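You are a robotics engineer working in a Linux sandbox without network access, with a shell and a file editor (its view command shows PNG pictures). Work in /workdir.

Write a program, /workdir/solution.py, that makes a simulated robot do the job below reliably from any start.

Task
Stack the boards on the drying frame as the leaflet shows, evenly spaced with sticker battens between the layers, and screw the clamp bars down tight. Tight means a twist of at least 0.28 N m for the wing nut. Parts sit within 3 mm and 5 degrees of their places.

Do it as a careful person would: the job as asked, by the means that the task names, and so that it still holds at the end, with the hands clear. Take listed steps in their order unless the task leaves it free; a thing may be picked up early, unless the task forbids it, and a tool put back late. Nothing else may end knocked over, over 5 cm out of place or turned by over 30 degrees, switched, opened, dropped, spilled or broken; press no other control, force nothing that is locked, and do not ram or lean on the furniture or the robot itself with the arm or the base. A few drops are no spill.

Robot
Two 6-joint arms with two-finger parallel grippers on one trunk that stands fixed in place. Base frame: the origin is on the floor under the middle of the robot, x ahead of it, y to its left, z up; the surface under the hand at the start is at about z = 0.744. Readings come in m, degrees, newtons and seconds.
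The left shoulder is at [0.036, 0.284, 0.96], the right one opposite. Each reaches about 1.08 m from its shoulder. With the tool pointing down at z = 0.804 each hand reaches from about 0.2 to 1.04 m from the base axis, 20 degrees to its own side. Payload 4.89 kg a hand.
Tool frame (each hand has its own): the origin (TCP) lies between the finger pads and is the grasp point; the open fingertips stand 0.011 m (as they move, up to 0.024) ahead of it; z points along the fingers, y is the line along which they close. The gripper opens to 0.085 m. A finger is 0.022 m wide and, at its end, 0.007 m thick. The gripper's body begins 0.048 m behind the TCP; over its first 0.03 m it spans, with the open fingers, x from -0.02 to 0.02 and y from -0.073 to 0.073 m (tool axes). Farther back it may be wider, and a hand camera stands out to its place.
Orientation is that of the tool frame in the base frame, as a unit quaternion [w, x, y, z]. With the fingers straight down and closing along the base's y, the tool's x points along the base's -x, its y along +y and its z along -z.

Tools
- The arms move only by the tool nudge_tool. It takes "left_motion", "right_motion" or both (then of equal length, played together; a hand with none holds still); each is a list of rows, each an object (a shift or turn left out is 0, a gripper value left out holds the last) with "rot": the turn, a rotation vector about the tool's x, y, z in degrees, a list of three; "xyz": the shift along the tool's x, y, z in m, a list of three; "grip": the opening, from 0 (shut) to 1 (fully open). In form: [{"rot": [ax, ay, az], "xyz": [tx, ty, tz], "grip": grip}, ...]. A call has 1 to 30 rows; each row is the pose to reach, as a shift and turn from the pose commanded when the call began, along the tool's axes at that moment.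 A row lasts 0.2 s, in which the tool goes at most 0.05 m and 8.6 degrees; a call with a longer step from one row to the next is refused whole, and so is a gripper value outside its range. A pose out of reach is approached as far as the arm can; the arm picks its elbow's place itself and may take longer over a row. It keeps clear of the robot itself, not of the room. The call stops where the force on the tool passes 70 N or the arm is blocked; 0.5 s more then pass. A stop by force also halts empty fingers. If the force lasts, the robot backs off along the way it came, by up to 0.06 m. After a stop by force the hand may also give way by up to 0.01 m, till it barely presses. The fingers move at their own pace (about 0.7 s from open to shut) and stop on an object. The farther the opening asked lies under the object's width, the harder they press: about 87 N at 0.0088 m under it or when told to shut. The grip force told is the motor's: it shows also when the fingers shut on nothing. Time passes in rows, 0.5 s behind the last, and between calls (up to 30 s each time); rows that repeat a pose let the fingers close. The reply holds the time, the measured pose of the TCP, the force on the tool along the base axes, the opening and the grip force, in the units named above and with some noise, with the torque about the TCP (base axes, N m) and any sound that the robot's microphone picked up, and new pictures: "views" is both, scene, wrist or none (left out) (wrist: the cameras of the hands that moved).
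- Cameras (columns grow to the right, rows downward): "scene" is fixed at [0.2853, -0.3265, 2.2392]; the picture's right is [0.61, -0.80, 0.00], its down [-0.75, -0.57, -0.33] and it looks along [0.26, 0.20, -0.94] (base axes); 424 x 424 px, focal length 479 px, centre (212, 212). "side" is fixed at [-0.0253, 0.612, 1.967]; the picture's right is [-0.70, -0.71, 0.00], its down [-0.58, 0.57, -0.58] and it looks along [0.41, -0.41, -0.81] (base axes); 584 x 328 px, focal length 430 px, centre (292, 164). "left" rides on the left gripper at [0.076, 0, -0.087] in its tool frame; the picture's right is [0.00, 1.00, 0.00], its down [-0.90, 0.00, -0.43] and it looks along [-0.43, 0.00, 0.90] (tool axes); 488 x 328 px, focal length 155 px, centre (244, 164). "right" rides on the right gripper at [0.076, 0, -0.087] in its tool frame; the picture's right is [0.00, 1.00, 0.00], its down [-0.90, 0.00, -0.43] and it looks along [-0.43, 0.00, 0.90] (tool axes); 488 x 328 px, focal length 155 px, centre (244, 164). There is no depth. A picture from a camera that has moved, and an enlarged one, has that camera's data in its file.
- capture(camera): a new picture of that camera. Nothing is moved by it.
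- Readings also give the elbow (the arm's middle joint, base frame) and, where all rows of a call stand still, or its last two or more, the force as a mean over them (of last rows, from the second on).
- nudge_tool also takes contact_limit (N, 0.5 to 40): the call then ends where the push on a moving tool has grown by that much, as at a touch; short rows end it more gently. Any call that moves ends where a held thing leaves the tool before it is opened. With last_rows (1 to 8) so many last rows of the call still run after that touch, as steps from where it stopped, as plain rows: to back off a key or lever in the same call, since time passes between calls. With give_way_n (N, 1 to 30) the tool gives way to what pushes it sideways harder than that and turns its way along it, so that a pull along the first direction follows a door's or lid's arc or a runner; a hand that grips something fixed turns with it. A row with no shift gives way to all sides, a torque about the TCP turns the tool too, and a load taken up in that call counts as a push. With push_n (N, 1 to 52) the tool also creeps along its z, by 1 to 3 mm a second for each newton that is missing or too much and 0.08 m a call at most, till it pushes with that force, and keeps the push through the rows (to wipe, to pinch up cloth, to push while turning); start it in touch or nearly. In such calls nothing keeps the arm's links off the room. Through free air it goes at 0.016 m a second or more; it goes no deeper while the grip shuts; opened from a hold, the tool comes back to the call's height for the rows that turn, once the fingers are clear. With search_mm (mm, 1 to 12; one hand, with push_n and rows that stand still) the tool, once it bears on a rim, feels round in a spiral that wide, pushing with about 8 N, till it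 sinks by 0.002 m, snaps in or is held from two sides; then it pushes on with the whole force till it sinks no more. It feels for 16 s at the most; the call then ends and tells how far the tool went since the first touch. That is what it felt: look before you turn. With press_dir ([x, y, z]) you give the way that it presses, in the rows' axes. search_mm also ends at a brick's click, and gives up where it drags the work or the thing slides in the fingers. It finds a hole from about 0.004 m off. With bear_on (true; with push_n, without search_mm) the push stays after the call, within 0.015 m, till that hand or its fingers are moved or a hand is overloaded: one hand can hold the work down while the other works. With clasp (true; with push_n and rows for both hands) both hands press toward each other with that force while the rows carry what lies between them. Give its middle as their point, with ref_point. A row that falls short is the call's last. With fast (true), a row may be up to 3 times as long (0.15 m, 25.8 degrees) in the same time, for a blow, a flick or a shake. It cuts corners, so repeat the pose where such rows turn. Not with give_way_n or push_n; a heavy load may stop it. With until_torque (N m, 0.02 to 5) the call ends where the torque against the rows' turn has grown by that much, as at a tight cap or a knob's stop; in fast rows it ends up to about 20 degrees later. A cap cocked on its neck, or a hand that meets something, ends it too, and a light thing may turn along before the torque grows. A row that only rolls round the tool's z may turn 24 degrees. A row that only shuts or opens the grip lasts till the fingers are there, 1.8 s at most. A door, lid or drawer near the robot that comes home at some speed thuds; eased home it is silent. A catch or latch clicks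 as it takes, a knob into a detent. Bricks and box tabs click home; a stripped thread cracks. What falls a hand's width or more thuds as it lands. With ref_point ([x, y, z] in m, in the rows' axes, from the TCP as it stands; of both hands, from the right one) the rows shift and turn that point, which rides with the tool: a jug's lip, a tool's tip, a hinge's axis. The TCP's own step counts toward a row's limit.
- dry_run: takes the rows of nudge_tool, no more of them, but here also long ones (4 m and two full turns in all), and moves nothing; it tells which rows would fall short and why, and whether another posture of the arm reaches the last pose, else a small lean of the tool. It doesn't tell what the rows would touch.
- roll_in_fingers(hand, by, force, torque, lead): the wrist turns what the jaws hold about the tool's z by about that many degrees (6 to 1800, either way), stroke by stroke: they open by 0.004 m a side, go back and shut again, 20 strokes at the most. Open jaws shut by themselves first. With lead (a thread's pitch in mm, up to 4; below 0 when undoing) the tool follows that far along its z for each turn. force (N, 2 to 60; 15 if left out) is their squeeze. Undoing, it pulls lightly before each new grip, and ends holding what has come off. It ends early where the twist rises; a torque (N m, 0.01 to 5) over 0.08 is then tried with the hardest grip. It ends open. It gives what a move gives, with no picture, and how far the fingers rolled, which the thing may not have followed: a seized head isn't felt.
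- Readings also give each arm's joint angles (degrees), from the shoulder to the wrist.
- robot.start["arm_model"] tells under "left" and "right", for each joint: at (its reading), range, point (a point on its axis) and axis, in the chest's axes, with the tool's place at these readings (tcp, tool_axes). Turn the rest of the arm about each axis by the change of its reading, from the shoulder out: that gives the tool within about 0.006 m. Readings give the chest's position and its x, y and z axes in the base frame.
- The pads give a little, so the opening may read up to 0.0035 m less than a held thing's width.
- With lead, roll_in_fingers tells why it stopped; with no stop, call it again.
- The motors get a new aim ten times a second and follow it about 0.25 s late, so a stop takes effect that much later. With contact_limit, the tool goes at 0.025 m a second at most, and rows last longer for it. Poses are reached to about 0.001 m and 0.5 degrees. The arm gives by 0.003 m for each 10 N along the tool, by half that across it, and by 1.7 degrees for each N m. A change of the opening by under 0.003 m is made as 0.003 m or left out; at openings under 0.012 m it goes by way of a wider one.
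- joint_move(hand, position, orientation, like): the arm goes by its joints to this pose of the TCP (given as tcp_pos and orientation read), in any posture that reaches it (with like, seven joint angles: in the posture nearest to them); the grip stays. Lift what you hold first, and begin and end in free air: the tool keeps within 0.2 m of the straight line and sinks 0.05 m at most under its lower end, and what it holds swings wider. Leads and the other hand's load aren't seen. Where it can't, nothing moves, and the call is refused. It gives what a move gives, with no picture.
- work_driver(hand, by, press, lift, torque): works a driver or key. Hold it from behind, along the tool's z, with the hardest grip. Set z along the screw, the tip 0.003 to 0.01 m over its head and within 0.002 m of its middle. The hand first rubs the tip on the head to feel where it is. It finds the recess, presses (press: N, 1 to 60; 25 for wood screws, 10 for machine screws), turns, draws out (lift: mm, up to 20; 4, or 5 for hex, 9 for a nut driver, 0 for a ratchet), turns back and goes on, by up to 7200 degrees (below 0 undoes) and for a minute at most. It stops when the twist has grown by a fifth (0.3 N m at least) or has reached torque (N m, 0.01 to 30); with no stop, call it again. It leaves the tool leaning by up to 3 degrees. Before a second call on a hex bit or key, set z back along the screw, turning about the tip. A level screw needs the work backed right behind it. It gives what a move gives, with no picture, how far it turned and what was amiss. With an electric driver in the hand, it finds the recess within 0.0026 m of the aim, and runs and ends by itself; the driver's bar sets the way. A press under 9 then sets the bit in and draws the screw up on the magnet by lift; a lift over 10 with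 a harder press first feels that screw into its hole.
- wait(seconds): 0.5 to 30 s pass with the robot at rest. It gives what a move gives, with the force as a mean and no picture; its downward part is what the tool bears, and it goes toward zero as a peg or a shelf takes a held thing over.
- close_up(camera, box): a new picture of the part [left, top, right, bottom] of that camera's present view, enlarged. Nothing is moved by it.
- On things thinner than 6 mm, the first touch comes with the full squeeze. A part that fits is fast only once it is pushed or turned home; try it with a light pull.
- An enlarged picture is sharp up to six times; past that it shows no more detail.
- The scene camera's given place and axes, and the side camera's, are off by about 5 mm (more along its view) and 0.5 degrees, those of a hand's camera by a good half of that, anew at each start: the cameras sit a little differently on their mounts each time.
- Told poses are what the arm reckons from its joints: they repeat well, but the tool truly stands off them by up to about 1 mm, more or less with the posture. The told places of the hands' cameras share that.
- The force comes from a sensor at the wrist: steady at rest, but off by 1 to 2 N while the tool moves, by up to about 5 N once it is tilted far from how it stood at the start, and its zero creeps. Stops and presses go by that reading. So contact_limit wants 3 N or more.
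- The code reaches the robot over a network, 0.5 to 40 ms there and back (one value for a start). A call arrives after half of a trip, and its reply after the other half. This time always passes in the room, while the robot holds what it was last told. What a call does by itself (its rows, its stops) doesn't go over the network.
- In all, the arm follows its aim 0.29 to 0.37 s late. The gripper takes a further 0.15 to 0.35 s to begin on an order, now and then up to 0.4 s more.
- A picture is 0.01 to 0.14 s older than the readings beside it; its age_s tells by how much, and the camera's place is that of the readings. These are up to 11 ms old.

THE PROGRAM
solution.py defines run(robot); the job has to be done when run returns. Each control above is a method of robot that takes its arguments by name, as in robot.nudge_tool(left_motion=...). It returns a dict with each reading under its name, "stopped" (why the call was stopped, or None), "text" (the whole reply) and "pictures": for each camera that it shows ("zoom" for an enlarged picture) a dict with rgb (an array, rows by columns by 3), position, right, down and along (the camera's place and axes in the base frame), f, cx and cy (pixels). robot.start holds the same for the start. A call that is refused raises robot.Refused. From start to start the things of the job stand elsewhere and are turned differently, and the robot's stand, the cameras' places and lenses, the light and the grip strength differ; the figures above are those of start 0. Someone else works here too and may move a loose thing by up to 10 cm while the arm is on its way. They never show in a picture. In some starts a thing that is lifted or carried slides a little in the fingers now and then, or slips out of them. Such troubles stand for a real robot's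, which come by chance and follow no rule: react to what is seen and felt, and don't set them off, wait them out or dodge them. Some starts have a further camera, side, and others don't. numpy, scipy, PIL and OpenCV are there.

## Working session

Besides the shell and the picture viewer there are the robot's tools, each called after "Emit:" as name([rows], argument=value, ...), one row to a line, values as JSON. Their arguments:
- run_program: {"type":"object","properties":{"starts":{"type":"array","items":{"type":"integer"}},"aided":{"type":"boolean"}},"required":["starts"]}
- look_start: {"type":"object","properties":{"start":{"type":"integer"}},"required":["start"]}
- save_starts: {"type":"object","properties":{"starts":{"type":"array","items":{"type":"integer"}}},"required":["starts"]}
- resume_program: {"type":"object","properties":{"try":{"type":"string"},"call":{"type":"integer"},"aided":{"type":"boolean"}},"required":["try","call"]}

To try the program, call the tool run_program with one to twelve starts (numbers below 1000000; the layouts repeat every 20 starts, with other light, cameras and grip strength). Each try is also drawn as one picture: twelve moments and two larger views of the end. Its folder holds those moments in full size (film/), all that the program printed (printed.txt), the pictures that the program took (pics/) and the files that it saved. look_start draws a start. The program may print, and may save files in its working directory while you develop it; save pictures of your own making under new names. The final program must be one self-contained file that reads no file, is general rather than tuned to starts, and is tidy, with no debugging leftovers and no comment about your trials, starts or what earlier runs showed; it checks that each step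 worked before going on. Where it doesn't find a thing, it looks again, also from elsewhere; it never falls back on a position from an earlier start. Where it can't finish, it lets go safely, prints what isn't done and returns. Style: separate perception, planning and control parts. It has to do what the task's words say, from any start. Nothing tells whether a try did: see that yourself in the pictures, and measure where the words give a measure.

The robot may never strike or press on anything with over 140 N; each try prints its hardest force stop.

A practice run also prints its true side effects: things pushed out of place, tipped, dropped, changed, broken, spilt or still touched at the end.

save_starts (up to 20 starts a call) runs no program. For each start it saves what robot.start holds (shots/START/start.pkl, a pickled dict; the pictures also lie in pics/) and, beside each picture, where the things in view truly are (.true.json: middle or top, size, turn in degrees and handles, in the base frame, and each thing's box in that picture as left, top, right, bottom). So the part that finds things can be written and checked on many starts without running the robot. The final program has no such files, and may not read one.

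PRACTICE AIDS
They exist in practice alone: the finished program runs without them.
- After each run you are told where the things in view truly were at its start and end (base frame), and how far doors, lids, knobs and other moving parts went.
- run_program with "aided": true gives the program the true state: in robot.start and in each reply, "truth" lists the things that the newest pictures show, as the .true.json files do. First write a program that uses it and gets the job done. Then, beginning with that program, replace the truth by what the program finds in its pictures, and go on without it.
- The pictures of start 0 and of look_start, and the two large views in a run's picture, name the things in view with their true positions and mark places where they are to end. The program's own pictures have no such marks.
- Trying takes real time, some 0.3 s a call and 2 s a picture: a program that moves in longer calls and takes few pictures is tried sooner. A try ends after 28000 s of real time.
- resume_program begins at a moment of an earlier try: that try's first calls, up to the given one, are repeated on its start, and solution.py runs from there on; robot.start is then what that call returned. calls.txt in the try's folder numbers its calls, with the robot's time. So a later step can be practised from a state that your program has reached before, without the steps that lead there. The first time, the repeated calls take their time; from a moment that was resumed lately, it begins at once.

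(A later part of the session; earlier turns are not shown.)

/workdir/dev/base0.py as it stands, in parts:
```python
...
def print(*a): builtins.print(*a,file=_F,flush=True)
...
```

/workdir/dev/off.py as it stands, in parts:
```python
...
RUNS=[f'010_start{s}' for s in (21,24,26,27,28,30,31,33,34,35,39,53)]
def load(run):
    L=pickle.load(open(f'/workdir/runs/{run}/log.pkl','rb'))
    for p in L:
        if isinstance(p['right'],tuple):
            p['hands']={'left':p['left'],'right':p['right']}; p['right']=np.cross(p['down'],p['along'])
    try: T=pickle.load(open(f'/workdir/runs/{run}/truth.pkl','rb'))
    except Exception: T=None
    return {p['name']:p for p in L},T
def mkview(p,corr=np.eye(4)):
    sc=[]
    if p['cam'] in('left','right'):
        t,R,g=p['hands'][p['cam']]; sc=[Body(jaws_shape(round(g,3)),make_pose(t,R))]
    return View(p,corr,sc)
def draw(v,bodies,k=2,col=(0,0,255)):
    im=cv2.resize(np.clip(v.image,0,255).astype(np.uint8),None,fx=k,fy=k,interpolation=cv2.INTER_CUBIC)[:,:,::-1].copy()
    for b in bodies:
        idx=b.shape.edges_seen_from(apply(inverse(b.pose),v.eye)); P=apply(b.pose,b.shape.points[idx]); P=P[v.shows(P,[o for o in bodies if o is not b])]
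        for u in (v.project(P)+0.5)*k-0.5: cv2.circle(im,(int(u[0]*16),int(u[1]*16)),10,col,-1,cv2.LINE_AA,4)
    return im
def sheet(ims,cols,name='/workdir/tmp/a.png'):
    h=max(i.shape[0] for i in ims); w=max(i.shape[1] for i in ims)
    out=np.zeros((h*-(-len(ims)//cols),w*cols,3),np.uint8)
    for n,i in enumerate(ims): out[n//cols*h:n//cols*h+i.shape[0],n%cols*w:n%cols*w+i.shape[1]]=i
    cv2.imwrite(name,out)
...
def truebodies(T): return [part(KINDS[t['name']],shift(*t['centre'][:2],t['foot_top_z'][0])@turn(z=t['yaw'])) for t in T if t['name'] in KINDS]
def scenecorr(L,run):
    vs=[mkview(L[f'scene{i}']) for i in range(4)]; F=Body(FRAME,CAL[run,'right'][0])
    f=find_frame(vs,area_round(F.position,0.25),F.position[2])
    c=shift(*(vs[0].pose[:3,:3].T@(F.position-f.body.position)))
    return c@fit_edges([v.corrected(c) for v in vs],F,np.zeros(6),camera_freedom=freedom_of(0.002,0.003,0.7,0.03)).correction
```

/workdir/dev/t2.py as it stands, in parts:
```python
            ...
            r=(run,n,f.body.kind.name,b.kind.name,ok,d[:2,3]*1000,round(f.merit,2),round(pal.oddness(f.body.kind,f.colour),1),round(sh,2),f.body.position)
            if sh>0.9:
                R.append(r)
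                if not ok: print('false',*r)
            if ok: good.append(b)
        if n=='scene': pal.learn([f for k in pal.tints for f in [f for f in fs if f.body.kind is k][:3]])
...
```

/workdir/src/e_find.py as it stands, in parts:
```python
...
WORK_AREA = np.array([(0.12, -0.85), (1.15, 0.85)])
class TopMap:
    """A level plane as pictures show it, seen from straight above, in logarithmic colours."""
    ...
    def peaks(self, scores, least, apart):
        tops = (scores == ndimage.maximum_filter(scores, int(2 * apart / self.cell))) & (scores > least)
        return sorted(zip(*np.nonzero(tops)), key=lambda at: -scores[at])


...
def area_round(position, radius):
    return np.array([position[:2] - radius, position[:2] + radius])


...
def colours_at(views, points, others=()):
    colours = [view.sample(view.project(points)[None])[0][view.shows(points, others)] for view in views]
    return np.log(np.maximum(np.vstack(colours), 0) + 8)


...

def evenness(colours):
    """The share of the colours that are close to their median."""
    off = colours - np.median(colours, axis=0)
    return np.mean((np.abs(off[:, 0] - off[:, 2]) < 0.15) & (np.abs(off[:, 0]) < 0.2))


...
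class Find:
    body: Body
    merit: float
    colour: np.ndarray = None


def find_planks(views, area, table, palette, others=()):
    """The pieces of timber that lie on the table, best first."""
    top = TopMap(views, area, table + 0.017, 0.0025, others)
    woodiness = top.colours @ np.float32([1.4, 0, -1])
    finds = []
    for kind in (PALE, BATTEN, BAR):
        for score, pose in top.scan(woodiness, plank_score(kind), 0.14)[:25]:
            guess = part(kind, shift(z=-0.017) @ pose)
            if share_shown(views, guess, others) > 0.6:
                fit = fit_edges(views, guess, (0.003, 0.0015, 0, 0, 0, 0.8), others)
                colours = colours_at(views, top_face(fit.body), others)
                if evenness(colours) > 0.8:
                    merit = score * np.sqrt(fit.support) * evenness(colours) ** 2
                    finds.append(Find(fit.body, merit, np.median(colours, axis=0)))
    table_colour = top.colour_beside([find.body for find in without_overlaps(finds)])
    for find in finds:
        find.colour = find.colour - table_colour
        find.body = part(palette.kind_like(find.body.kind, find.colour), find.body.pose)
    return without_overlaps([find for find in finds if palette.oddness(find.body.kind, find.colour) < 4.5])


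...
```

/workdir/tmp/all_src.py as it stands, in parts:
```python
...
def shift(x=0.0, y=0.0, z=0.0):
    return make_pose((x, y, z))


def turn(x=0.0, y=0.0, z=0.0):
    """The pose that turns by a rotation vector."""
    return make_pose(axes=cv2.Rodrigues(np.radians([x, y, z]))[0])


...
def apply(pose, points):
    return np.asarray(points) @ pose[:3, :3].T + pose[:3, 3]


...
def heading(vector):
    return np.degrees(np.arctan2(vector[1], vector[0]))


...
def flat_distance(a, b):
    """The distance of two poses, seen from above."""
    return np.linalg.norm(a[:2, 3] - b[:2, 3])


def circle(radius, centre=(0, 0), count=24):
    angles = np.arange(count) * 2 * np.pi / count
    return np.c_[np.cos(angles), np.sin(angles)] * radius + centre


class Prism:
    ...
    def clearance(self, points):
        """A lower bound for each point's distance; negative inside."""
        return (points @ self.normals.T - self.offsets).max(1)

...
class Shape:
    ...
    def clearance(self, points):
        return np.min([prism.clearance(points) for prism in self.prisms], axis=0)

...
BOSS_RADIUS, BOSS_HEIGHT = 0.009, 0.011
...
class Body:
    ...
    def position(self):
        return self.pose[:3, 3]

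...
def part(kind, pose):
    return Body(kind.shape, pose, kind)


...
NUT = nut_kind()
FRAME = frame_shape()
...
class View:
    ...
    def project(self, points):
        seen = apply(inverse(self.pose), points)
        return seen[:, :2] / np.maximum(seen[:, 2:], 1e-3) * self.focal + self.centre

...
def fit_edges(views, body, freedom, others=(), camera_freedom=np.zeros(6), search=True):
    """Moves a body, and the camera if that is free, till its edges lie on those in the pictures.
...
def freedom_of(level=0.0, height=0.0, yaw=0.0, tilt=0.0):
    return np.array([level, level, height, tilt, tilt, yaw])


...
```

View /workdir/tmp/a.png

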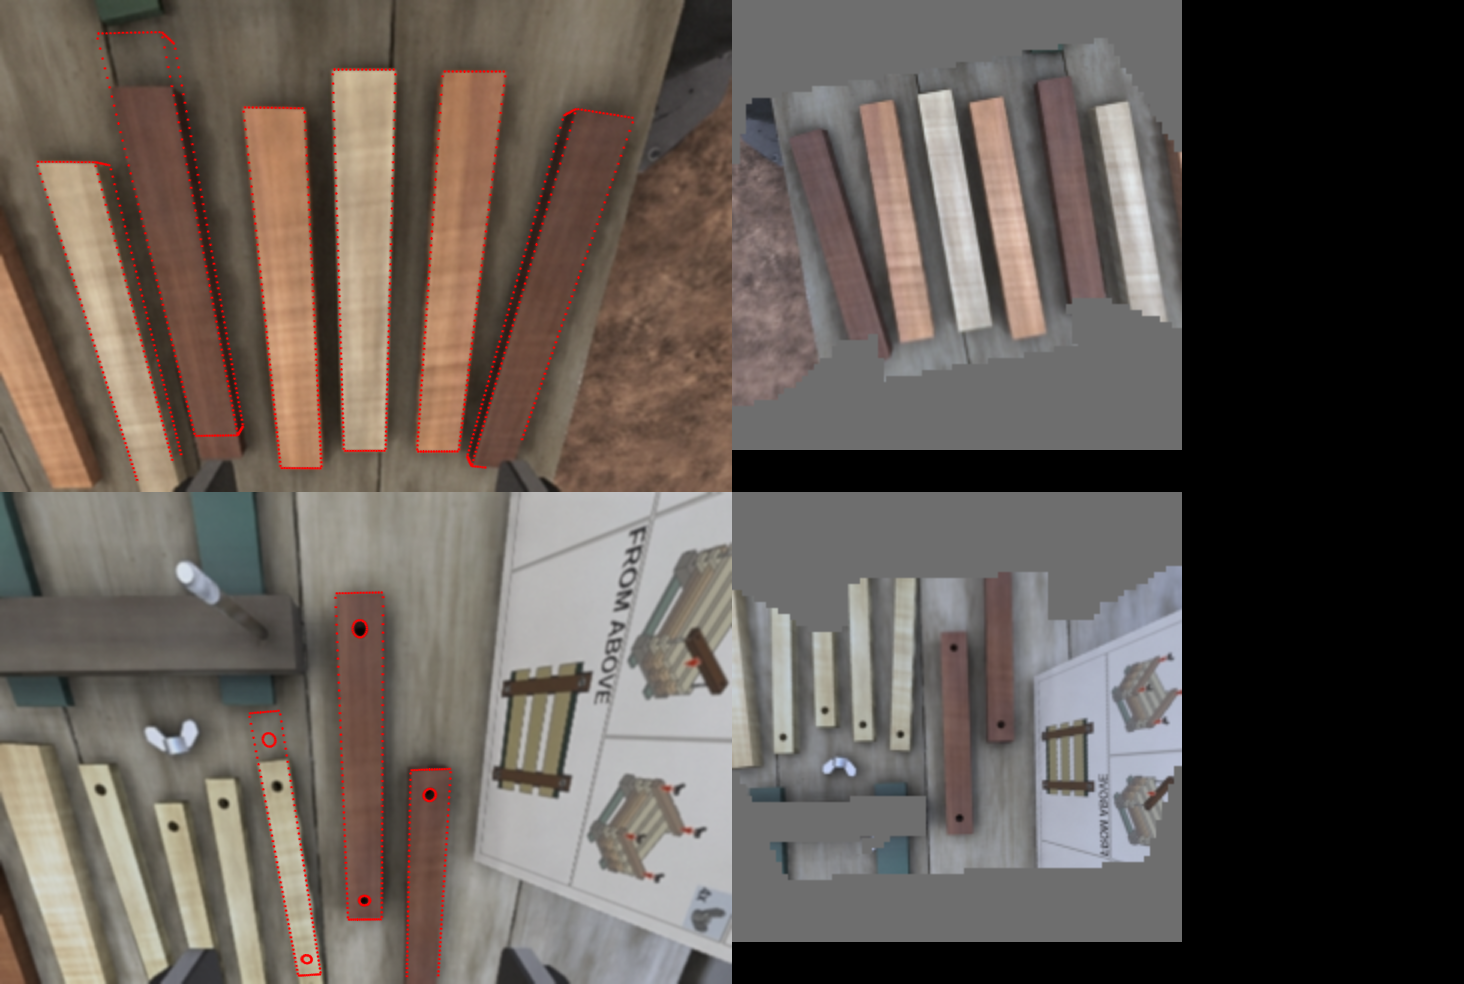

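```bash
cd /workdir && python3 - <<'E'
s=open('/workdir/src/e_find.py').read()
s=s.replace('''def evenness(colours):
    """The share of the colours that are close to their median."""
    off = colours - np.median(colours, axis=0)
    return np.mean((np.abs(off[:, 0] - off[:, 2]) < 0.15) & (np.abs(off[:, 0]) < 0.2))
''','''def share_like(colours, colour):
    off = colours - colour
    return np.mean((np.abs(off[:, 0] - off[:, 2]) < 0.15) & (np.abs(off[:, 0]) < 0.2))


def both_ends_seen(views, body, colour, others=()):
    """Whether the wood's colour is seen to stop just where the body does."""
    kind = body.kind
    for end in (-1, 1):
        inside, outside = (colours_at(views, apply(body.pose, [(end * (kind.length / 2 + beyond), y, kind.height)
                                                               for y in np.linspace(-0.007, 0.007, 7)]), others)
                           for beyond in (-0.006, 0.006))
        if not (len(inside) and len(outside) and share_like(inside, colour) > 0.5 > share_like(outside, colour)):
            return False
    return True
''')
s=s.replace('''    colour: np.ndarray = None
''','''    whole: bool = True
    colour: np.ndarray = None
''')
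s=s.replace('''                if evenness(colours) > 0.8:
                    merit = score * np.sqrt(fit.support) * evenness(colours) ** 2
                    finds.append(Find(fit.body, merit, np.median(colours, axis=0)))
''','''                colour = np.median(colours, axis=0)
                if share_like(colours, colour) > 0.8:
                    merit = score * np.sqrt(fit.support) * share_like(colours, colour) ** 2
                    finds.append(Find(fit.body, merit, both_ends_seen(views, fit.body, colour, others), colour))
''')
s+='''

def resting_nut(position, yaw, upright, floor, roll=0.0):
    """A nut on a level floor; one on its side has its wings toward the yaw."""
    pose = shift(*position[:2], floor) @ turn(z=yaw)
    return part(NUT, pose if upright else pose @ shift(z=BOSS_RADIUS) @ turn(y=90) @ turn(z=roll))


def stands_upright(nut):
    return nut.pose[2, 2] > 0.7


def nut_pattern(yaw, upright, cell):
    """The faces of a resting nut that look up, and so mirror the sky."""
    half = round(0.028 / cell)
    x, y = np.meshgrid(*[np.arange(-3 * half - 1, 3 * half + 2) * cell / 3] * 2)
    ahead, aside, _ = apply(turn(z=-yaw), np.c_[x.ravel(), y.ravel(), np.zeros(x.size)]).T
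    if upright:
        radius = np.hypot(ahead, aside)
        bright = (radius > 0.0042) & ((radius < BOSS_RADIUS) | (np.abs(ahead) < 0.0016) & (radius < NUT.width / 2))
    else:
        bright = NUT.shape.clearance(np.c_[np.zeros(x.size), aside, ahead + BOSS_HEIGHT]) < 0
    return cv2.GaussianBlur(bright.reshape(x.shape).astype(np.float32), (0, 0), 0.004 / cell)[1::3, 1::3]


def find_nuts(views, area, floor, others=()):
    """The nuts that rest on a level floor, best first."""
    top = TopMap(views, area, floor + BOSS_HEIGHT, 0.0015, others)
    shine = top.colours @ np.float32([-0.6, 0, 1.2])
    rests = [(yaw, False) for yaw in range(0, 360, 15)] + [(yaw, True) for yaw in range(0, 180, 15)]
    likeness, best_rest = np.zeros(shine.shape, np.float32), np.zeros(shine.shape, int)
    for index, rest in enumerate(rests):
        pattern = nut_pattern(*rest, top.cell)
        near = cv2.dilate(np.float32(pattern > 0.3), np.ones((7, 7)))
        pattern = (pattern - pattern[near > 0].mean()) * near / pattern[near > 0].std()
        mean, square, match = (cv2.filter2D(image, -1, kernel / near.sum())
                               for image, kernel in ((shine, near), (shine ** 2, near), (shine, pattern)))
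        match /= np.sqrt(np.maximum(square - mean ** 2, 0) + 0.08 ** 2)
        best_rest[match > likeness] = index
        likeness = np.maximum(likeness, match)
    finds = []
    for at in top.peaks(likeness, 0.5, 0.016)[:12]:
        yaw, upright = rests[best_rest[at]]
        origin = apply(shift(*top.points[at]) @ turn(z=yaw), (0 if upright else -BOSS_HEIGHT, 0, 0))
        fit = fit_resting_nut(views, resting_nut(origin, yaw, upright, floor), floor, others)
        faces = np.c_[circle(0.0066), np.full(24, BOSS_HEIGHT)] if upright else [(0, y, z) for y in (-0.016, -0.013, 0.013, 0.016) for z in (0.011, 0.014, 0.017)]
        colours = colours_at(views, apply(fit.body.pose, faces), others)
        if len(colours):
            finds.append(Find(fit.body, likeness[at], fit.support, np.median(colours, axis=0) - top.table_colour))
    return finds


def fit_resting_nut(views, nut, floor, others=()):
    for spread in (1.0, 0.4):
        if stands_upright(nut):
            fit = fit_edges(views, nut, spread * freedom_of(0.001, 0, 15), others)
        else:
            fit = fit_edges(views, nut, spread * np.array([0, 0.001, 0.001, 5, 0, 12]), others)
            fit.body = resting_nut(fit.body.position, heading(fit.body.pose[:3, 2]), False, floor,
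                                   np.degrees(np.arcsin(fit.body.pose[2, 1])))
        nut = fit.body
    return fit
'''
open('/workdir/src/e_find.py','w').write(s)
s=open('/workdir/dev/t2.py').read().replace("if sh>0.9:","if f.whole:").replace("if ok: good","if ok and f.whole: good")
open('/workdir/dev/t2.py','w').write(s)
E
cat > dev/t4.py <<'E'
from off import *
ims=[];A=[]
for run in RUNS:
    L,T=load(run); F=Body(FRAME,CAL[run,'right'][0]); c=scenecorr(L,run); z=F.position[2]; TB=truebodies(T)
    t=time.time(); S=find_nuts([mkview(L[f'scene{i}'],c) for i in range(4)],WORK_AREA,z,[F])
    print(run,round(time.time()-t,1),' '.join(f"{'U' if stands_upright(f.body) else 'L'}{f.merit:.2f}/{f.whole:.2f}/{f.colour[2]-f.colour[0]:.2f}/{f.colour[2]:.1f}" for f in S[:7]))
    for h in('left','right'):
        v=mkview(L[h+'_nuts'],CAL[run,h][1]); H=find_nuts([v],area_round(L[h+'_nuts']['hands'][h][0],0.2),z,[F]); o=''
        for f in H:
            m=min(S[:5],key=lambda s:flat_distance(s.body.pose,f.body.pose)); d=flat_distance(m.body.pose,f.body.pose)
            o+=f" {'U' if stands_upright(f.body) else 'L'}{f.merit:.2f}/{f.whole:.2f}/{f.colour[2]-f.colour[0]:.2f}/{f.colour[2]:.1f}"+(f"({d*1000:.1f},r{np.degrees(f.body.pose[2,1]):.0f})" if d<0.01 else '(X)')
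            if d<0.01 and h=='left':
                u=(v.project(apply(f.body.pose,[[0,0,.011]]))[0]*3).astype(int); im=cv2.copyMakeBorder(draw(v,[f.body],3),90,90,90,90,0); ims.append(im[u[1]:u[1]+180,u[0]:u[0]+180])
        if h=='left': print('    ',o)
sheet(ims,9)
E
cd dev && python3 t4.py; python3 t2.py
```

```text
010_start21 3.7 L0.85/0.88/0.23/0.4 L0.84/0.98/0.26/0.3 L0.83/0.89/0.29/0.4 U0.82/0.88/0.28/0.3 U0.71/0.44/0.04/0.2 L0.60/0.46/0.57/0.5 L0.59/0.46/0.54/0.4
      L0.82/0.89/0.32/0.6(1.1,r-3) U0.76/0.65/0.33/0.4(0.2,r0) L0.54/0.42/0.10/0.2(X) L0.50/0.40/-0.01/-0.2(X)
010_start24 3.7 L0.91/0.92/0.39/0.8 L0.90/0.93/0.37/0.8 L0.87/0.89/0.34/0.7 U0.84/0.84/0.35/0.7 U0.73/0.62/0.28/0.3 U0.72/0.72/0.24/0.3 U0.69/0.56/0.31/0.3
      L0.91/0.91/0.38/0.8(2.5,r1) L0.89/0.91/0.44/0.7(2.2,r3) U0.79/0.83/0.40/0.7(2.2,r0) U0.63/0.43/0.23/0.5(X) L0.51/0.49/-0.13/0.4(X)
010_start26 3.8 L0.90/0.92/0.41/0.7 L0.90/0.92/0.42/0.7 L0.90/0.94/0.46/0.8 U0.83/0.86/0.43/0.7 U0.69/0.44/0.12/0.6 U0.61/0.59/0.53/0.1 L0.58/0.48/0.68/0.6
      L0.91/0.98/0.49/0.8(2.5,r4) U0.81/0.77/0.46/0.8(2.1,r0) L0.52/0.26/0.21/-0.6(X) L0.51/0.40/-0.04/0.6(X) L0.50/0.33/0.24/-0.3(X)
010_start27 3.8 L0.90/0.96/0.39/0.7 U0.83/0.81/0.38/0.7 U0.81/0.83/0.34/0.6 U0.81/0.70/0.39/0.6 U0.76/0.66/0.46/0.3 U0.75/0.60/0.42/0.4 U0.65/0.41/0.08/0.6
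      L0.88/0.97/0.38/0.7(0.3,r-3) U0.80/0.77/0.33/0.7(0.4,r0) U0.79/0.66/0.38/0.7(0.4,r0) U0.78/0.81/0.32/0.6(1.1,r0) L0.52/0.33/-0.06/0.5(X) L0.51/0.31/0.18/-0.5(X)
010_start28 3.7 L0.89/0.91/0.35/0.7 L0.88/0.91/0.35/0.6 L0.85/0.91/0.36/0.7 L0.83/0.92/0.36/0.7 U0.65/0.51/0.06/0.6 U0.58/0.65/0.38/0.1 L0.58/0.43/0.53/0.5
      L0.88/0.94/0.31/0.6(2.4,r-1) L0.84/0.91/0.35/0.7(2.6,r-6) L0.80/0.81/0.27/0.6(2.6,r-13) L0.52/0.18/0.14/-0.4(X) L0.51/0.31/0.18/-0.3(X)
010_start30 3.7 L0.86/0.94/0.26/0.4 L0.85/0.91/0.27/0.4 L0.84/0.91/0.25/0.4 L0.83/0.92/0.23/0.4 U0.75/0.62/0.39/0.1 U0.74/0.59/0.33/0.2 L0.59/0.23/0.57/0.4
      L0.86/0.96/0.42/0.5(0.5,r-0) L0.85/0.93/0.39/0.5(0.6,r0) L0.83/0.91/0.44/0.5(0.7,r8) L0.78/0.87/0.30/0.4(1.2,r-1)
010_start31 3.7 L0.87/0.91/0.40/0.7 L0.87/0.93/0.43/0.7 L0.87/0.95/0.41/0.7 L0.87/0.92/0.42/0.7 U0.75/0.72/0.49/0.2 U0.63/0.46/0.12/0.5 U0.60/0.17/0.65/0.5
      L0.86/0.80/0.40/0.6(2.4,r1) L0.85/0.93/0.46/0.6(1.9,r7) L0.84/0.86/0.37/0.7(1.0,r12) L0.80/0.84/0.31/0.6(1.2,r-2) L0.54/0.41/0.23/-0.4(X) L0.50/0.45/-0.14/0.4(X)
010_start33 3.7 U0.88/0.88/0.25/0.8 L0.87/0.91/0.28/0.7 L0.86/0.90/0.35/0.6 U0.82/0.91/0.26/0.7 U0.76/0.65/0.28/0.5 U0.73/0.73/0.24/0.4 U0.71/0.72/0.31/0.1
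      U0.82/0.84/0.32/0.7(3.1,r0) U0.74/0.92/0.33/0.7(3.0,r0) L0.61/0.55/0.00/-0.1(X) L0.50/0.37/0.20/-0.4(X)
010_start34 3.8 L0.91/0.92/0.23/0.7 L0.89/0.92/0.23/0.8 L0.86/0.94/0.22/0.8 U0.77/0.84/0.21/0.7 U0.67/0.76/0.20/0.2 U0.66/0.68/0.20/0.3 L0.52/0.38/0.16/0.7
      U0.86/0.67/0.41/0.8(0.6,r0) L0.80/0.86/0.32/0.7(0.8,r3) L0.80/0.90/0.30/0.7(1.2,r1) U0.70/0.33/0.24/0.5(X)
010_start35 4.0 L0.89/0.93/0.35/0.7 L0.89/0.94/0.34/0.8 L0.88/0.94/0.33/0.7 L0.88/0.93/0.36/0.7 U0.74/0.64/0.29/0.2 U0.67/0.72/0.30/0.1 L0.64/0.55/0.57/0.6
      L0.88/0.93/0.26/0.7(0.6,r1) U0.60/0.53/0.16/0.1(X) L0.55/0.44/0.19/-0.4(X) L0.53/0.36/0.18/-0.5(X)
010_start39 4.0 L0.89/0.92/0.24/0.6 L0.88/0.88/0.26/0.6 L0.86/0.93/0.25/0.6 U0.82/0.75/0.22/0.5 U0.74/0.60/0.25/0.1 U0.72/0.58/0.21/0.2 U0.70/0.66/0.17/0.1
      L0.88/0.97/0.24/0.5(0.6,r0) L0.85/0.92/0.18/0.6(0.7,r1) L0.84/0.93/0.28/0.6(0.8,r4) U0.73/0.89/0.19/0.6(1.0,r0) L0.56/0.49/-0.01/-0.3(X) L0.50/0.39/0.14/-0.4(X)
010_start53 3.9 L0.83/0.75/0.17/0.3 L0.81/0.90/0.18/0.4 U0.79/0.79/0.13/0.3 U0.70/0.48/0.07/0.3 U0.67/0.88/0.08/0.3 U0.63/0.58/0.33/-0.2 U0.61/0.56/0.31/0.2
      U0.80/0.71/0.34/0.5(0.7,r0) U0.73/0.67/0.34/0.4(0.2,r0) U0.58/0.54/0.24/0.3(X) L0.51/0.33/0.20/-0.5(X)
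miss 010_start21 scene dark board [0.247 0.472 0.741]
miss 010_start24 righthover0 pale board [ 0.485 -0.318  0.734]
false 010_start26 scene clamp bar dark board False [  25.594 -101.631] 0.12 3.9 1.0 [0.176 0.253 0.748]
miss 010_start26 scene dark board [ 0.28  -0.435  0.748]
miss 010_start26 lefthover1 orange board [0.503 0.28  0.748]
false 010_start26 righthover1 sticker batten pale board False [29.342 11.005] 0.11 0.7 0.93 [ 0.364 -0.438  0.748]
miss 010_start27 lefthover0 pale board [0.624 0.287 0.731]
miss 010_start27 lefthover0 pale board [0.846 0.303 0.731]
miss 010_start27 lefthover1 dark board [0.771 0.271 0.731]
miss 010_start28 scene dark board [0.306 0.356 0.73 ]
miss 010_start28 scene dark board [ 0.244 -0.346  0.73 ]
miss 010_start30 scene orange board [0.68  0.392 0.737]
miss 010_start30 lefthover0 orange board [0.68  0.392 0.737]
miss 010_start30 lefthover0 pale board [0.607 0.406 0.737]
miss 010_start30 lefthover1 dark board [0.467 0.448 0.737]
miss 010_start31 righthover0 sticker batten [ 0.45  -0.342  0.738]
false 010_start33 scene sticker batten clamp bar False [-62.093 306.422] 0.09 2.6 0.97 [ 1.066 -0.279  0.738]
miss 010_start33 lefthover0 orange board [0.578 0.324 0.738]
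miss 010_start33 lefthover1 orange board [0.578 0.324 0.738]
miss 010_start34 lefthover1 dark board [0.402 0.343 0.746]
miss 010_start34 righthover1 sticker batten [ 0.516 -0.326  0.746]
miss 010_start35 lefthover1 orange board [0.802 0.356 0.744]
miss 010_start35 righthover1 sticker batten [ 0.761 -0.38   0.744]
false 010_start39 scene dark board dark board False [  50.299 -180.751] 0.11 4.2 1.0 [ 0.185 -0.258  0.736]
miss 010_start39 lefthover0 pale board [0.698 0.354 0.736]
miss 010_start39 lefthover1 dark board [0.566 0.388 0.736]
miss 010_start53 lefthover0 pale board [0.735 0.312 0.738]
miss 010_start53 lefthover1 orange board [0.578 0.324 0.738]
scene 175 merit [0.22  0.23  0.24  0.36  0.683 0.838 0.92 ] odd [0.1   0.2   0.4   1.1   2.43  2.908 3.6  ] err [0.551 1.796 2.659 0.852 3.281 3.931]
hover 196 merit [0.19  0.2   0.228 0.34  0.67  0.811 0.82 ] odd [0.1  0.1  0.1  0.5  1.2  3.01 3.7 ] err [0.411 1.356 1.936 0.457 1.257 4.287]
over2 162 merit [0.12  0.186 0.211 0.33  0.68  0.787 0.88 ] odd [0.1   0.1   0.1   0.3   1.    2.139 2.4  ] err [0.565 1.451 2.119 0.556 1.549 1.915]
```

View /workdir/tmp/a.png

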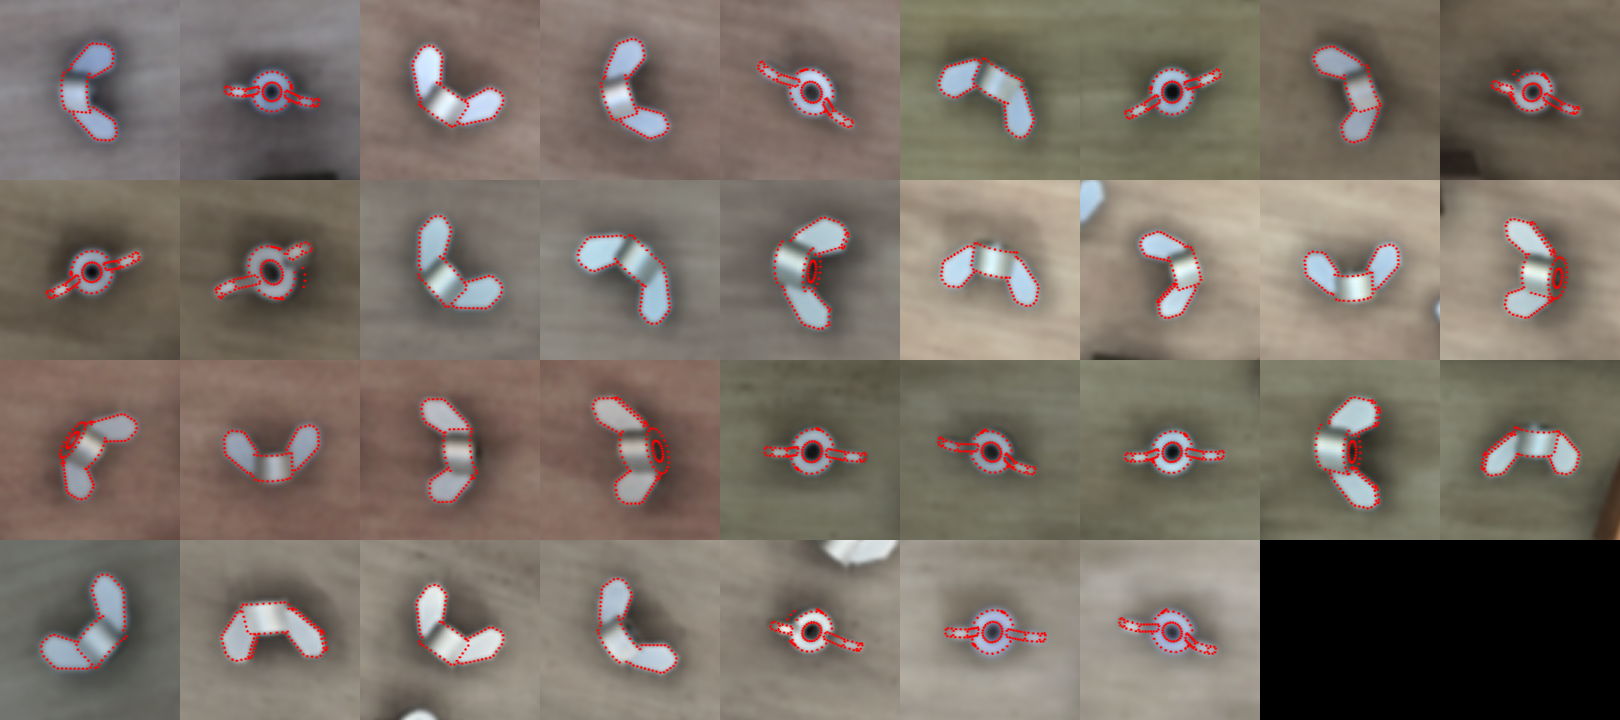

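```bash
cd /workdir && ls runs/011_start2/pics; cat runs/011_start2/calls.txt | head -20; df -h . | tail -1; grep -h "stop\|touch" runs/00[67]_start2/out.txt | cut -c1-600 | grep -v "stop None" | head -8; python3 - <<'E'
import pickle,cv2,glob,numpy as np
L=pickle.load(open('/workdir/runs/011_start2/log.pkl','rb'))
for f in sorted(glob.glob('/workdir/runs/011_start2/pics/*.png')):
    im=cv2.imread(f)[:,:,::-1]; print(f,[im.shape==p['rgb'].shape and (im==p['rgb']).all() for p in L])
E
cat dev/e5.py; cut -c1-330 runs/007_start2/out.txt | head -30
```

```text
000_left.json
000_left.png
000_right.json
000_right.png
000_scene.json
000_scene.png
000_side.json
000_side.png
004_zoom.json
004_zoom.png
006_zoom.json
006_zoom.png
010_zoom.json
010_zoom.png
011_zoom.json
011_zoom.png
1 1.8 s nudge_tool
2 5.2 s nudge_tool
3 5.2 s close_up
4 8.5 s nudge_tool
5 8.5 s close_up
6 11.7 s nudge_tool
7 14.9 s nudge_tool
8 14.9 s close_up
9 14.9 s close_up
10 14.9 s dry_run
11 14.9 s dry_run
12 15.0 s dry_run
13 15.0 s dry_run
/dev/vda        252G  2.3G   79G   3% /
touch t 23.5 p [ 0.5597 -0.1317  0.9269] F [-1.3, -0.6, 0.2] T [-0.02, 0.01, 0.01] gap 0.042 gf 44.4 j [16.4, 16.9, 0.0, 103.4, 119.9, 89.7, -118.4] stop stopped in row 9 (right hand): the force on the tool changed by as much as was asked; the commanded pose now lies on the row's line, as far along as the tool got
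     ["right joints allow a turn about the tool's z of: [290.0, -50.0]", "stopped in row 9 (right hand): the force on the tool changed by as much as was asked; the commanded pose now lies on the row's line, as far along as the tool got"]
turn90 t 27.2 p [ 0.5588 -0.1319  0.9264] F [-0.5, -0.6, 1.1] T [0.04, -0.07, 0.05] gap 0.042 gf 44.5 j [16.4, 16.5, 0.0, 104.1, 121.1, 89.6, -31.0] stop stopped in row 6 (right hand): the torque grew by the amount asked; the commanded pose is now the measured one
     ["right joints allow a turn about the tool's z of: [200.0, -140.0]", 'stopped in row 6 (right hand): the torque grew by the amount asked; the commanded pose is now the measured one']
turn180 t 28.1 p [ 0.5576 -0.1325  0.9266] F [-3.0, -1.3, 1.7] T [0.01, 0.03, -0.03] gap 0.042 gf 43.8 j [16.4, 16.4, 0.0, 104.3, 121.1, 89.7, -27.8] stop stopped in row 2 (right hand): the torque grew by the amount asked; the commanded pose is now the measured one
     ["right joints allow a turn about the tool's z of: [200.0, -140.0]", 'stopped in row 2 (right hand): the torque grew by the amount asked; the commanded pose is now the measured one']
roll t 97.7 p [ 0.5136 -0.1252  0.9315] F [-0.6, 0.0, 0.3] T [0.02, -0.08, -0.01] gap 0.0 gf 72.3 j [20.0, 10.3, 0.0, 113.2, 129.5, 92.9, 31.3] stop the grip shut on nothing
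     ['fingers rolled: 168.0', 'strokes: 5', 'stopped: the grip shut on nothing']
/workdir/runs/011_start2/pics/000_left.png [np.False_, np.False_, np.False_, np.False_]
/workdir/runs/011_start2/pics/000_right.png [np.False_, np.False_, np.False_, np.False_]
/workdir/runs/011_start2/pics/000_scene.png [False, False, False, False]
/workdir/runs/011_start2/pics/000_side.png [False, False, False, False]
/workdir/runs/011_start2/pics/004_zoom.png [np.True_, np.False_, np.False_, np.False_]
/workdir/runs/011_start2/pics/006_zoom.png [np.False_, np.True_, np.False_, np.False_]
/workdir/runs/011_start2/pics/010_zoom.png [np.False_, np.False_, np.True_, np.False_]
/workdir/runs/011_start2/pics/011_zoom.png [np.False_, np.False_, np.False_, np.True_]
def run(robot):
    g=Rig2(robot); h='right'; zt=0.7393
    g.cam[h]=np.array([0.076,0,-0.087])+np.c_[[0,1,0],[-0.9026,0,-0.4305],[-0.4305,0,0.9026]]@[-0.00157,-0.00535,0.01236]
    def sh(r,tag): g.sh(h,r,tag)
    def waits():
        for w in(0.5,1,2,4): sh(g.upd(robot.wait(seconds=w)),'  wait')
    rod=np.array([0.5598,-0.1312,0.8993])
    g.move('left',[0.40,0.6,1.1],down(180))
    A=np.array([0.4515,-0.0181,zt]); R=down(181.5)
    sh(g.move(h,A+[0,0,0.2],R,grip=0.62),'m'); waits()
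    sh(g.move(h,A+[0,0,0.06],R),'m'); waits()
    sh(g.move(h,A+[0,0,0.0302],R,step=0.01),'at nut'); waits()
    sh(g.grip(h,0.036/0.085),'grip')
    g.move(h,A+[0,0,0.22],R)
    R=down(270+45); g.move(h,A+[0,0,0.22],down(250))
    sh(g.move(h,rod+[0,0,0.05],R,hold=2),'over')
    for ut in(0.2,0.1):
      for sp in(8,15,22.5):
        j=g.st[h+'_joint angles'][6]
        sh(g.nudge(h,[{'rot':[0,0,sp*i]} for i in range(1,int(180/sp)+1)],until_torque=ut),f'air {sp} {ut}')
        d=g.st[h+'_joint angles'][6]-j
        sh(g.nudge(h,[{'rot':[0,0,-d*i/9]} for i in range(1,10)]),'  back')
    sh(g.move(h,rod+[0,0,0.0352],R,hold=5),'over')
    sh(g.move(h,rod+[0,0,0.022],R,step=0.001,contact_limit=4),'touch')
    for k in range(7):
        sh(g.nudge(h,[{'rot':[0,0,15*i]} for i in range(1,13)],push_n=4,until_torque=0.25),'turn180')
        sh(g.grip(h,0.62),'  open'); g.zoom(h,rod,4,f'n{k}')
        sh(g.nudge(h,[{'rot':[0,0,-22.5*i]} for i in range(1,9)]),'  back')
        sh(g.grip(h,0.036/0.085),'  grip')
    g.save()
m t 5.2 z 0.9389 err [-0.3  0.2 -0.4] [-0.23  0.11 -0.01] F [-0.4, -0.7, 0.3] T [0.11, -0.07, 0.0] gap 0.0531 0.1 j7 30.6 
  wait t 6.2 z 0.9391 err [-0.1  0.  -0.2] [-0.23  0.11 -0.01] F [0.1, -0.9, 0.4] T [0.13, 0.0, 0.01] gap 0.0531 0.1 j7 30.5 
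  wait t 7.7 z 0.9391 err [-0.1  0.  -0.2] [-0.23  0.11 -0.01] F [0.0, -0.7, 0.4] T [0.1, -0.02, 0.0] gap 0.0531 0.0 j7 30.5 
  wait t 10.2 z 0.9391 err [-0.1  0.  -0.2] [-0.23  0.11 -0.01] F [0.1, -0.6, 0.5] T [0.07, -0.02, 0.01] gap 0.0531 0.0 j7 30.5 
  wait t 14.8 z 0.9391 err [-0.1  0.  -0.2] [-0.23  0.11 -0.01] F [0.1, -0.7, 0.2] T [0.09, 0.01, 0.01] gap 0.0531 0.0 j7 30.5 
m t 16.4 z 0.799 err [-0.3 -0.2 -0.3] [-0.23  0.11 -0.01] F [-0.1, 0.1, 0.4] T [-0.01, 0.0, 0.01] gap 0.0531 0.0 j7 30.5 
  wait t 17.4 z 0.7993 err [-0.3 -0.2  0. ] [-0.23  0.11 -0.01] F [-0.2, 0.0, 0.7] T [0.01, -0.04, 0.02] gap 0.0531 0.0 j7 30.5 
  wait t 18.9 z 0.7992 err [-0.3 -0.2 -0.1] [-0.23  0.11 -0.01] F [-0.1, 0.0, 0.7] T [0.01, -0.01, 0.02] gap 0.0531 0.2 j7 30.5 
  wait t 21.4 z 0.7992 err [-0.3 -0.2 -0.1] [-0.23  0.11 -0.01] F [-0.1, -0.2, 0.5] T [0.04, -0.03, 0.01] gap 0.0531 0.0 j7 30.5 
  wait t 25.9 z 0.7992 err [-0.3 -0.2 -0.1] [-0.23  0.11 -0.01] F [-0.3, -0.2, 0.5] T [0.04, -0.06, 0.01] gap 0.0531 0.1 j7 30.5 
at nut t 27.3 z 0.7701 err [0.1 0.4 0.6] [-0.23  0.11 -0.01] F [-0.2, -0.2, 0.6] T [0.02, -0.03, 0.01] gap 0.0531 0.0 j7 30.5 
  wait t 28.3 z 0.7702 err [0.1 0.3 0.7] [-0.23  0.11 -0.01] F [-0.3, 0.0, 0.5] T [0.0, -0.04, 0.02] gap 0.0531 0.0 j7 30.5 
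  wait t 29.8 z 0.7702 err [0.1 0.3 0.7] [-0.23  0.11 -0.01] F [-0.7, 0.1, 0.4] T [-0.02, -0.1, 0.01] gap 0.0531 0.0 j7 30.5 
  wait t 32.3 z 0.7702 err [0.1 0.3 0.7] [-0.23  0.11 -0.01] F [-0.5, -0.1, 0.7] T [0.01, -0.06, 0.01] gap 0.0531 0.1 j7 30.5 
  wait t 36.8 z 0.7702 err [0.1 0.3 0.7] [-0.23  0.11 -0.01] F [-0.3, 0.2, 0.6] T [-0.03, -0.04, 0.01] gap 0.0531 0.2 j7 30.5 
grip t 38.2 z 0.7693 err [-0.1  0.  -0.2] [-0.23  0.11 -0.01] F [-0.2, -0.3, 0.9] T [0.04, -0.02, 0.01] gap 0.042 44.4 j7 30.5 
over t 45.5 z 0.9491 err [-0.5 -0.  -0.2] [ 0.    0.   -0.03] F [-0.3, 0.2, 0.0] T [-0.04, -0.03, 0.0] gap 0.042 44.3 j7 -118.4 
air 8 0.2 t 50.5 z 0.949 err [ 0.   0.1 -0.3] [-0.17  0.19 -0.22] F [-0.3, -0.2, -0.3] T [0.02, -0.05, 0.0] gap 0.042 44.2 j7 57.8 
  back t 52.9 z 0.9492 err [-0.2  0.2 -0.1] [ 0.    0.   -0.33] F [0.2, -0.1, 0.4] T [0.02, 0.03, 0.0] gap 0.042 44.7 j7 -118.3 
air 15 0.2 t 55.9 z 0.9494 err [-0.3  0.2  0.1] [-0.21  0.09  0.13] F [-0.4, -0.4, -0.3] T [0.06, -0.07, -0.02] gap 0.042 45.2 j7 61.4 
  back t 58.3 z 0.9493 err [-0.4  0.3  0. ] [0.04 0.11 0.07] F [-0.4, -0.1, -0.1] T [0.02, -0.05, 0.0] gap 0.042 44.4 j7 -118.3 
air 22.5 0.2 t 60.5 z 0.9489 err [-0.5  0.2 -0.4] [0.26 0.02 0.07] F [-0.2, 0.0, -0.2] T [-0.01, -0.03, -0.01] gap 0.042 44.6 j7 61.5 
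  back t 62.9 z 0.9493 err [-0.3  0.2  0. ] [-0.06  0.15  0.02] F [-0.8, -0.1, -0.4] T [0.02, -0.13, 0.01] gap 0.042 44.8 j7 -118.1 
air 8 0.1 t 67.9 z 0.949 err [-0.7  0.3 -0.3] [-0.04 -0.11  0.08] F [-0.8, 0.2, -0.1] T [-0.04, -0.11, 0.01] gap 0.042 44.7 j7 57.9 
  back t 70.3 z 0.9492 err [-0.1 -0.3 -0.1] [-0.06  0.15 -0.09] F [-0.6, -0.2, 0.2] T [0.03, -0.1, 0.0] gap 0.042 44.3 j7 -118.0 
air 15 0.1 t 73.3 z 0.9496 err [-0.4 -0.2  0.3] [0.   0.   0.17] F [-0.6, -0.5, 0.3] T [0.07, -0.08, 0.0] gap 0.042 44.8 j7 61.7 
  back t 75.8 z 0.9492 err [-0.3 -0.1 -0.1] [-0.06  0.15 -0.2 ] F [-0.2, -0.3, -0.1] T [0.04, -0.04, -0.01] gap 0.042 44.5 j7 -117.6 
air 22.5 0.1 t 78.5 z 0.9492 err [-0.6 -0.1 -0.1] [-0.04 -0.11  0.21] F [-0.8, -0.6, 0.2] T [0.08, -0.14, 0.0] gap 0.042 44.7 j7 62.1 
  back t 80.9 z 0.9496 err [-0.8  0.2  0.3] [ 0.11 -0.04 -0.15] F [-0.6, -0.5, 0.1] T [0.07, -0.09, 0.0] gap 0.042 45.2 j7 -117.3 
over t 82.7 z 0.9341 err [-0.2  0.4 -0.4] [0.04 0.11 0.08] F [-0.7, 0.0, 0.5] T [-0.01, -0.1, 0.0] gap 0.042 44.9 j7 -118.5 
```

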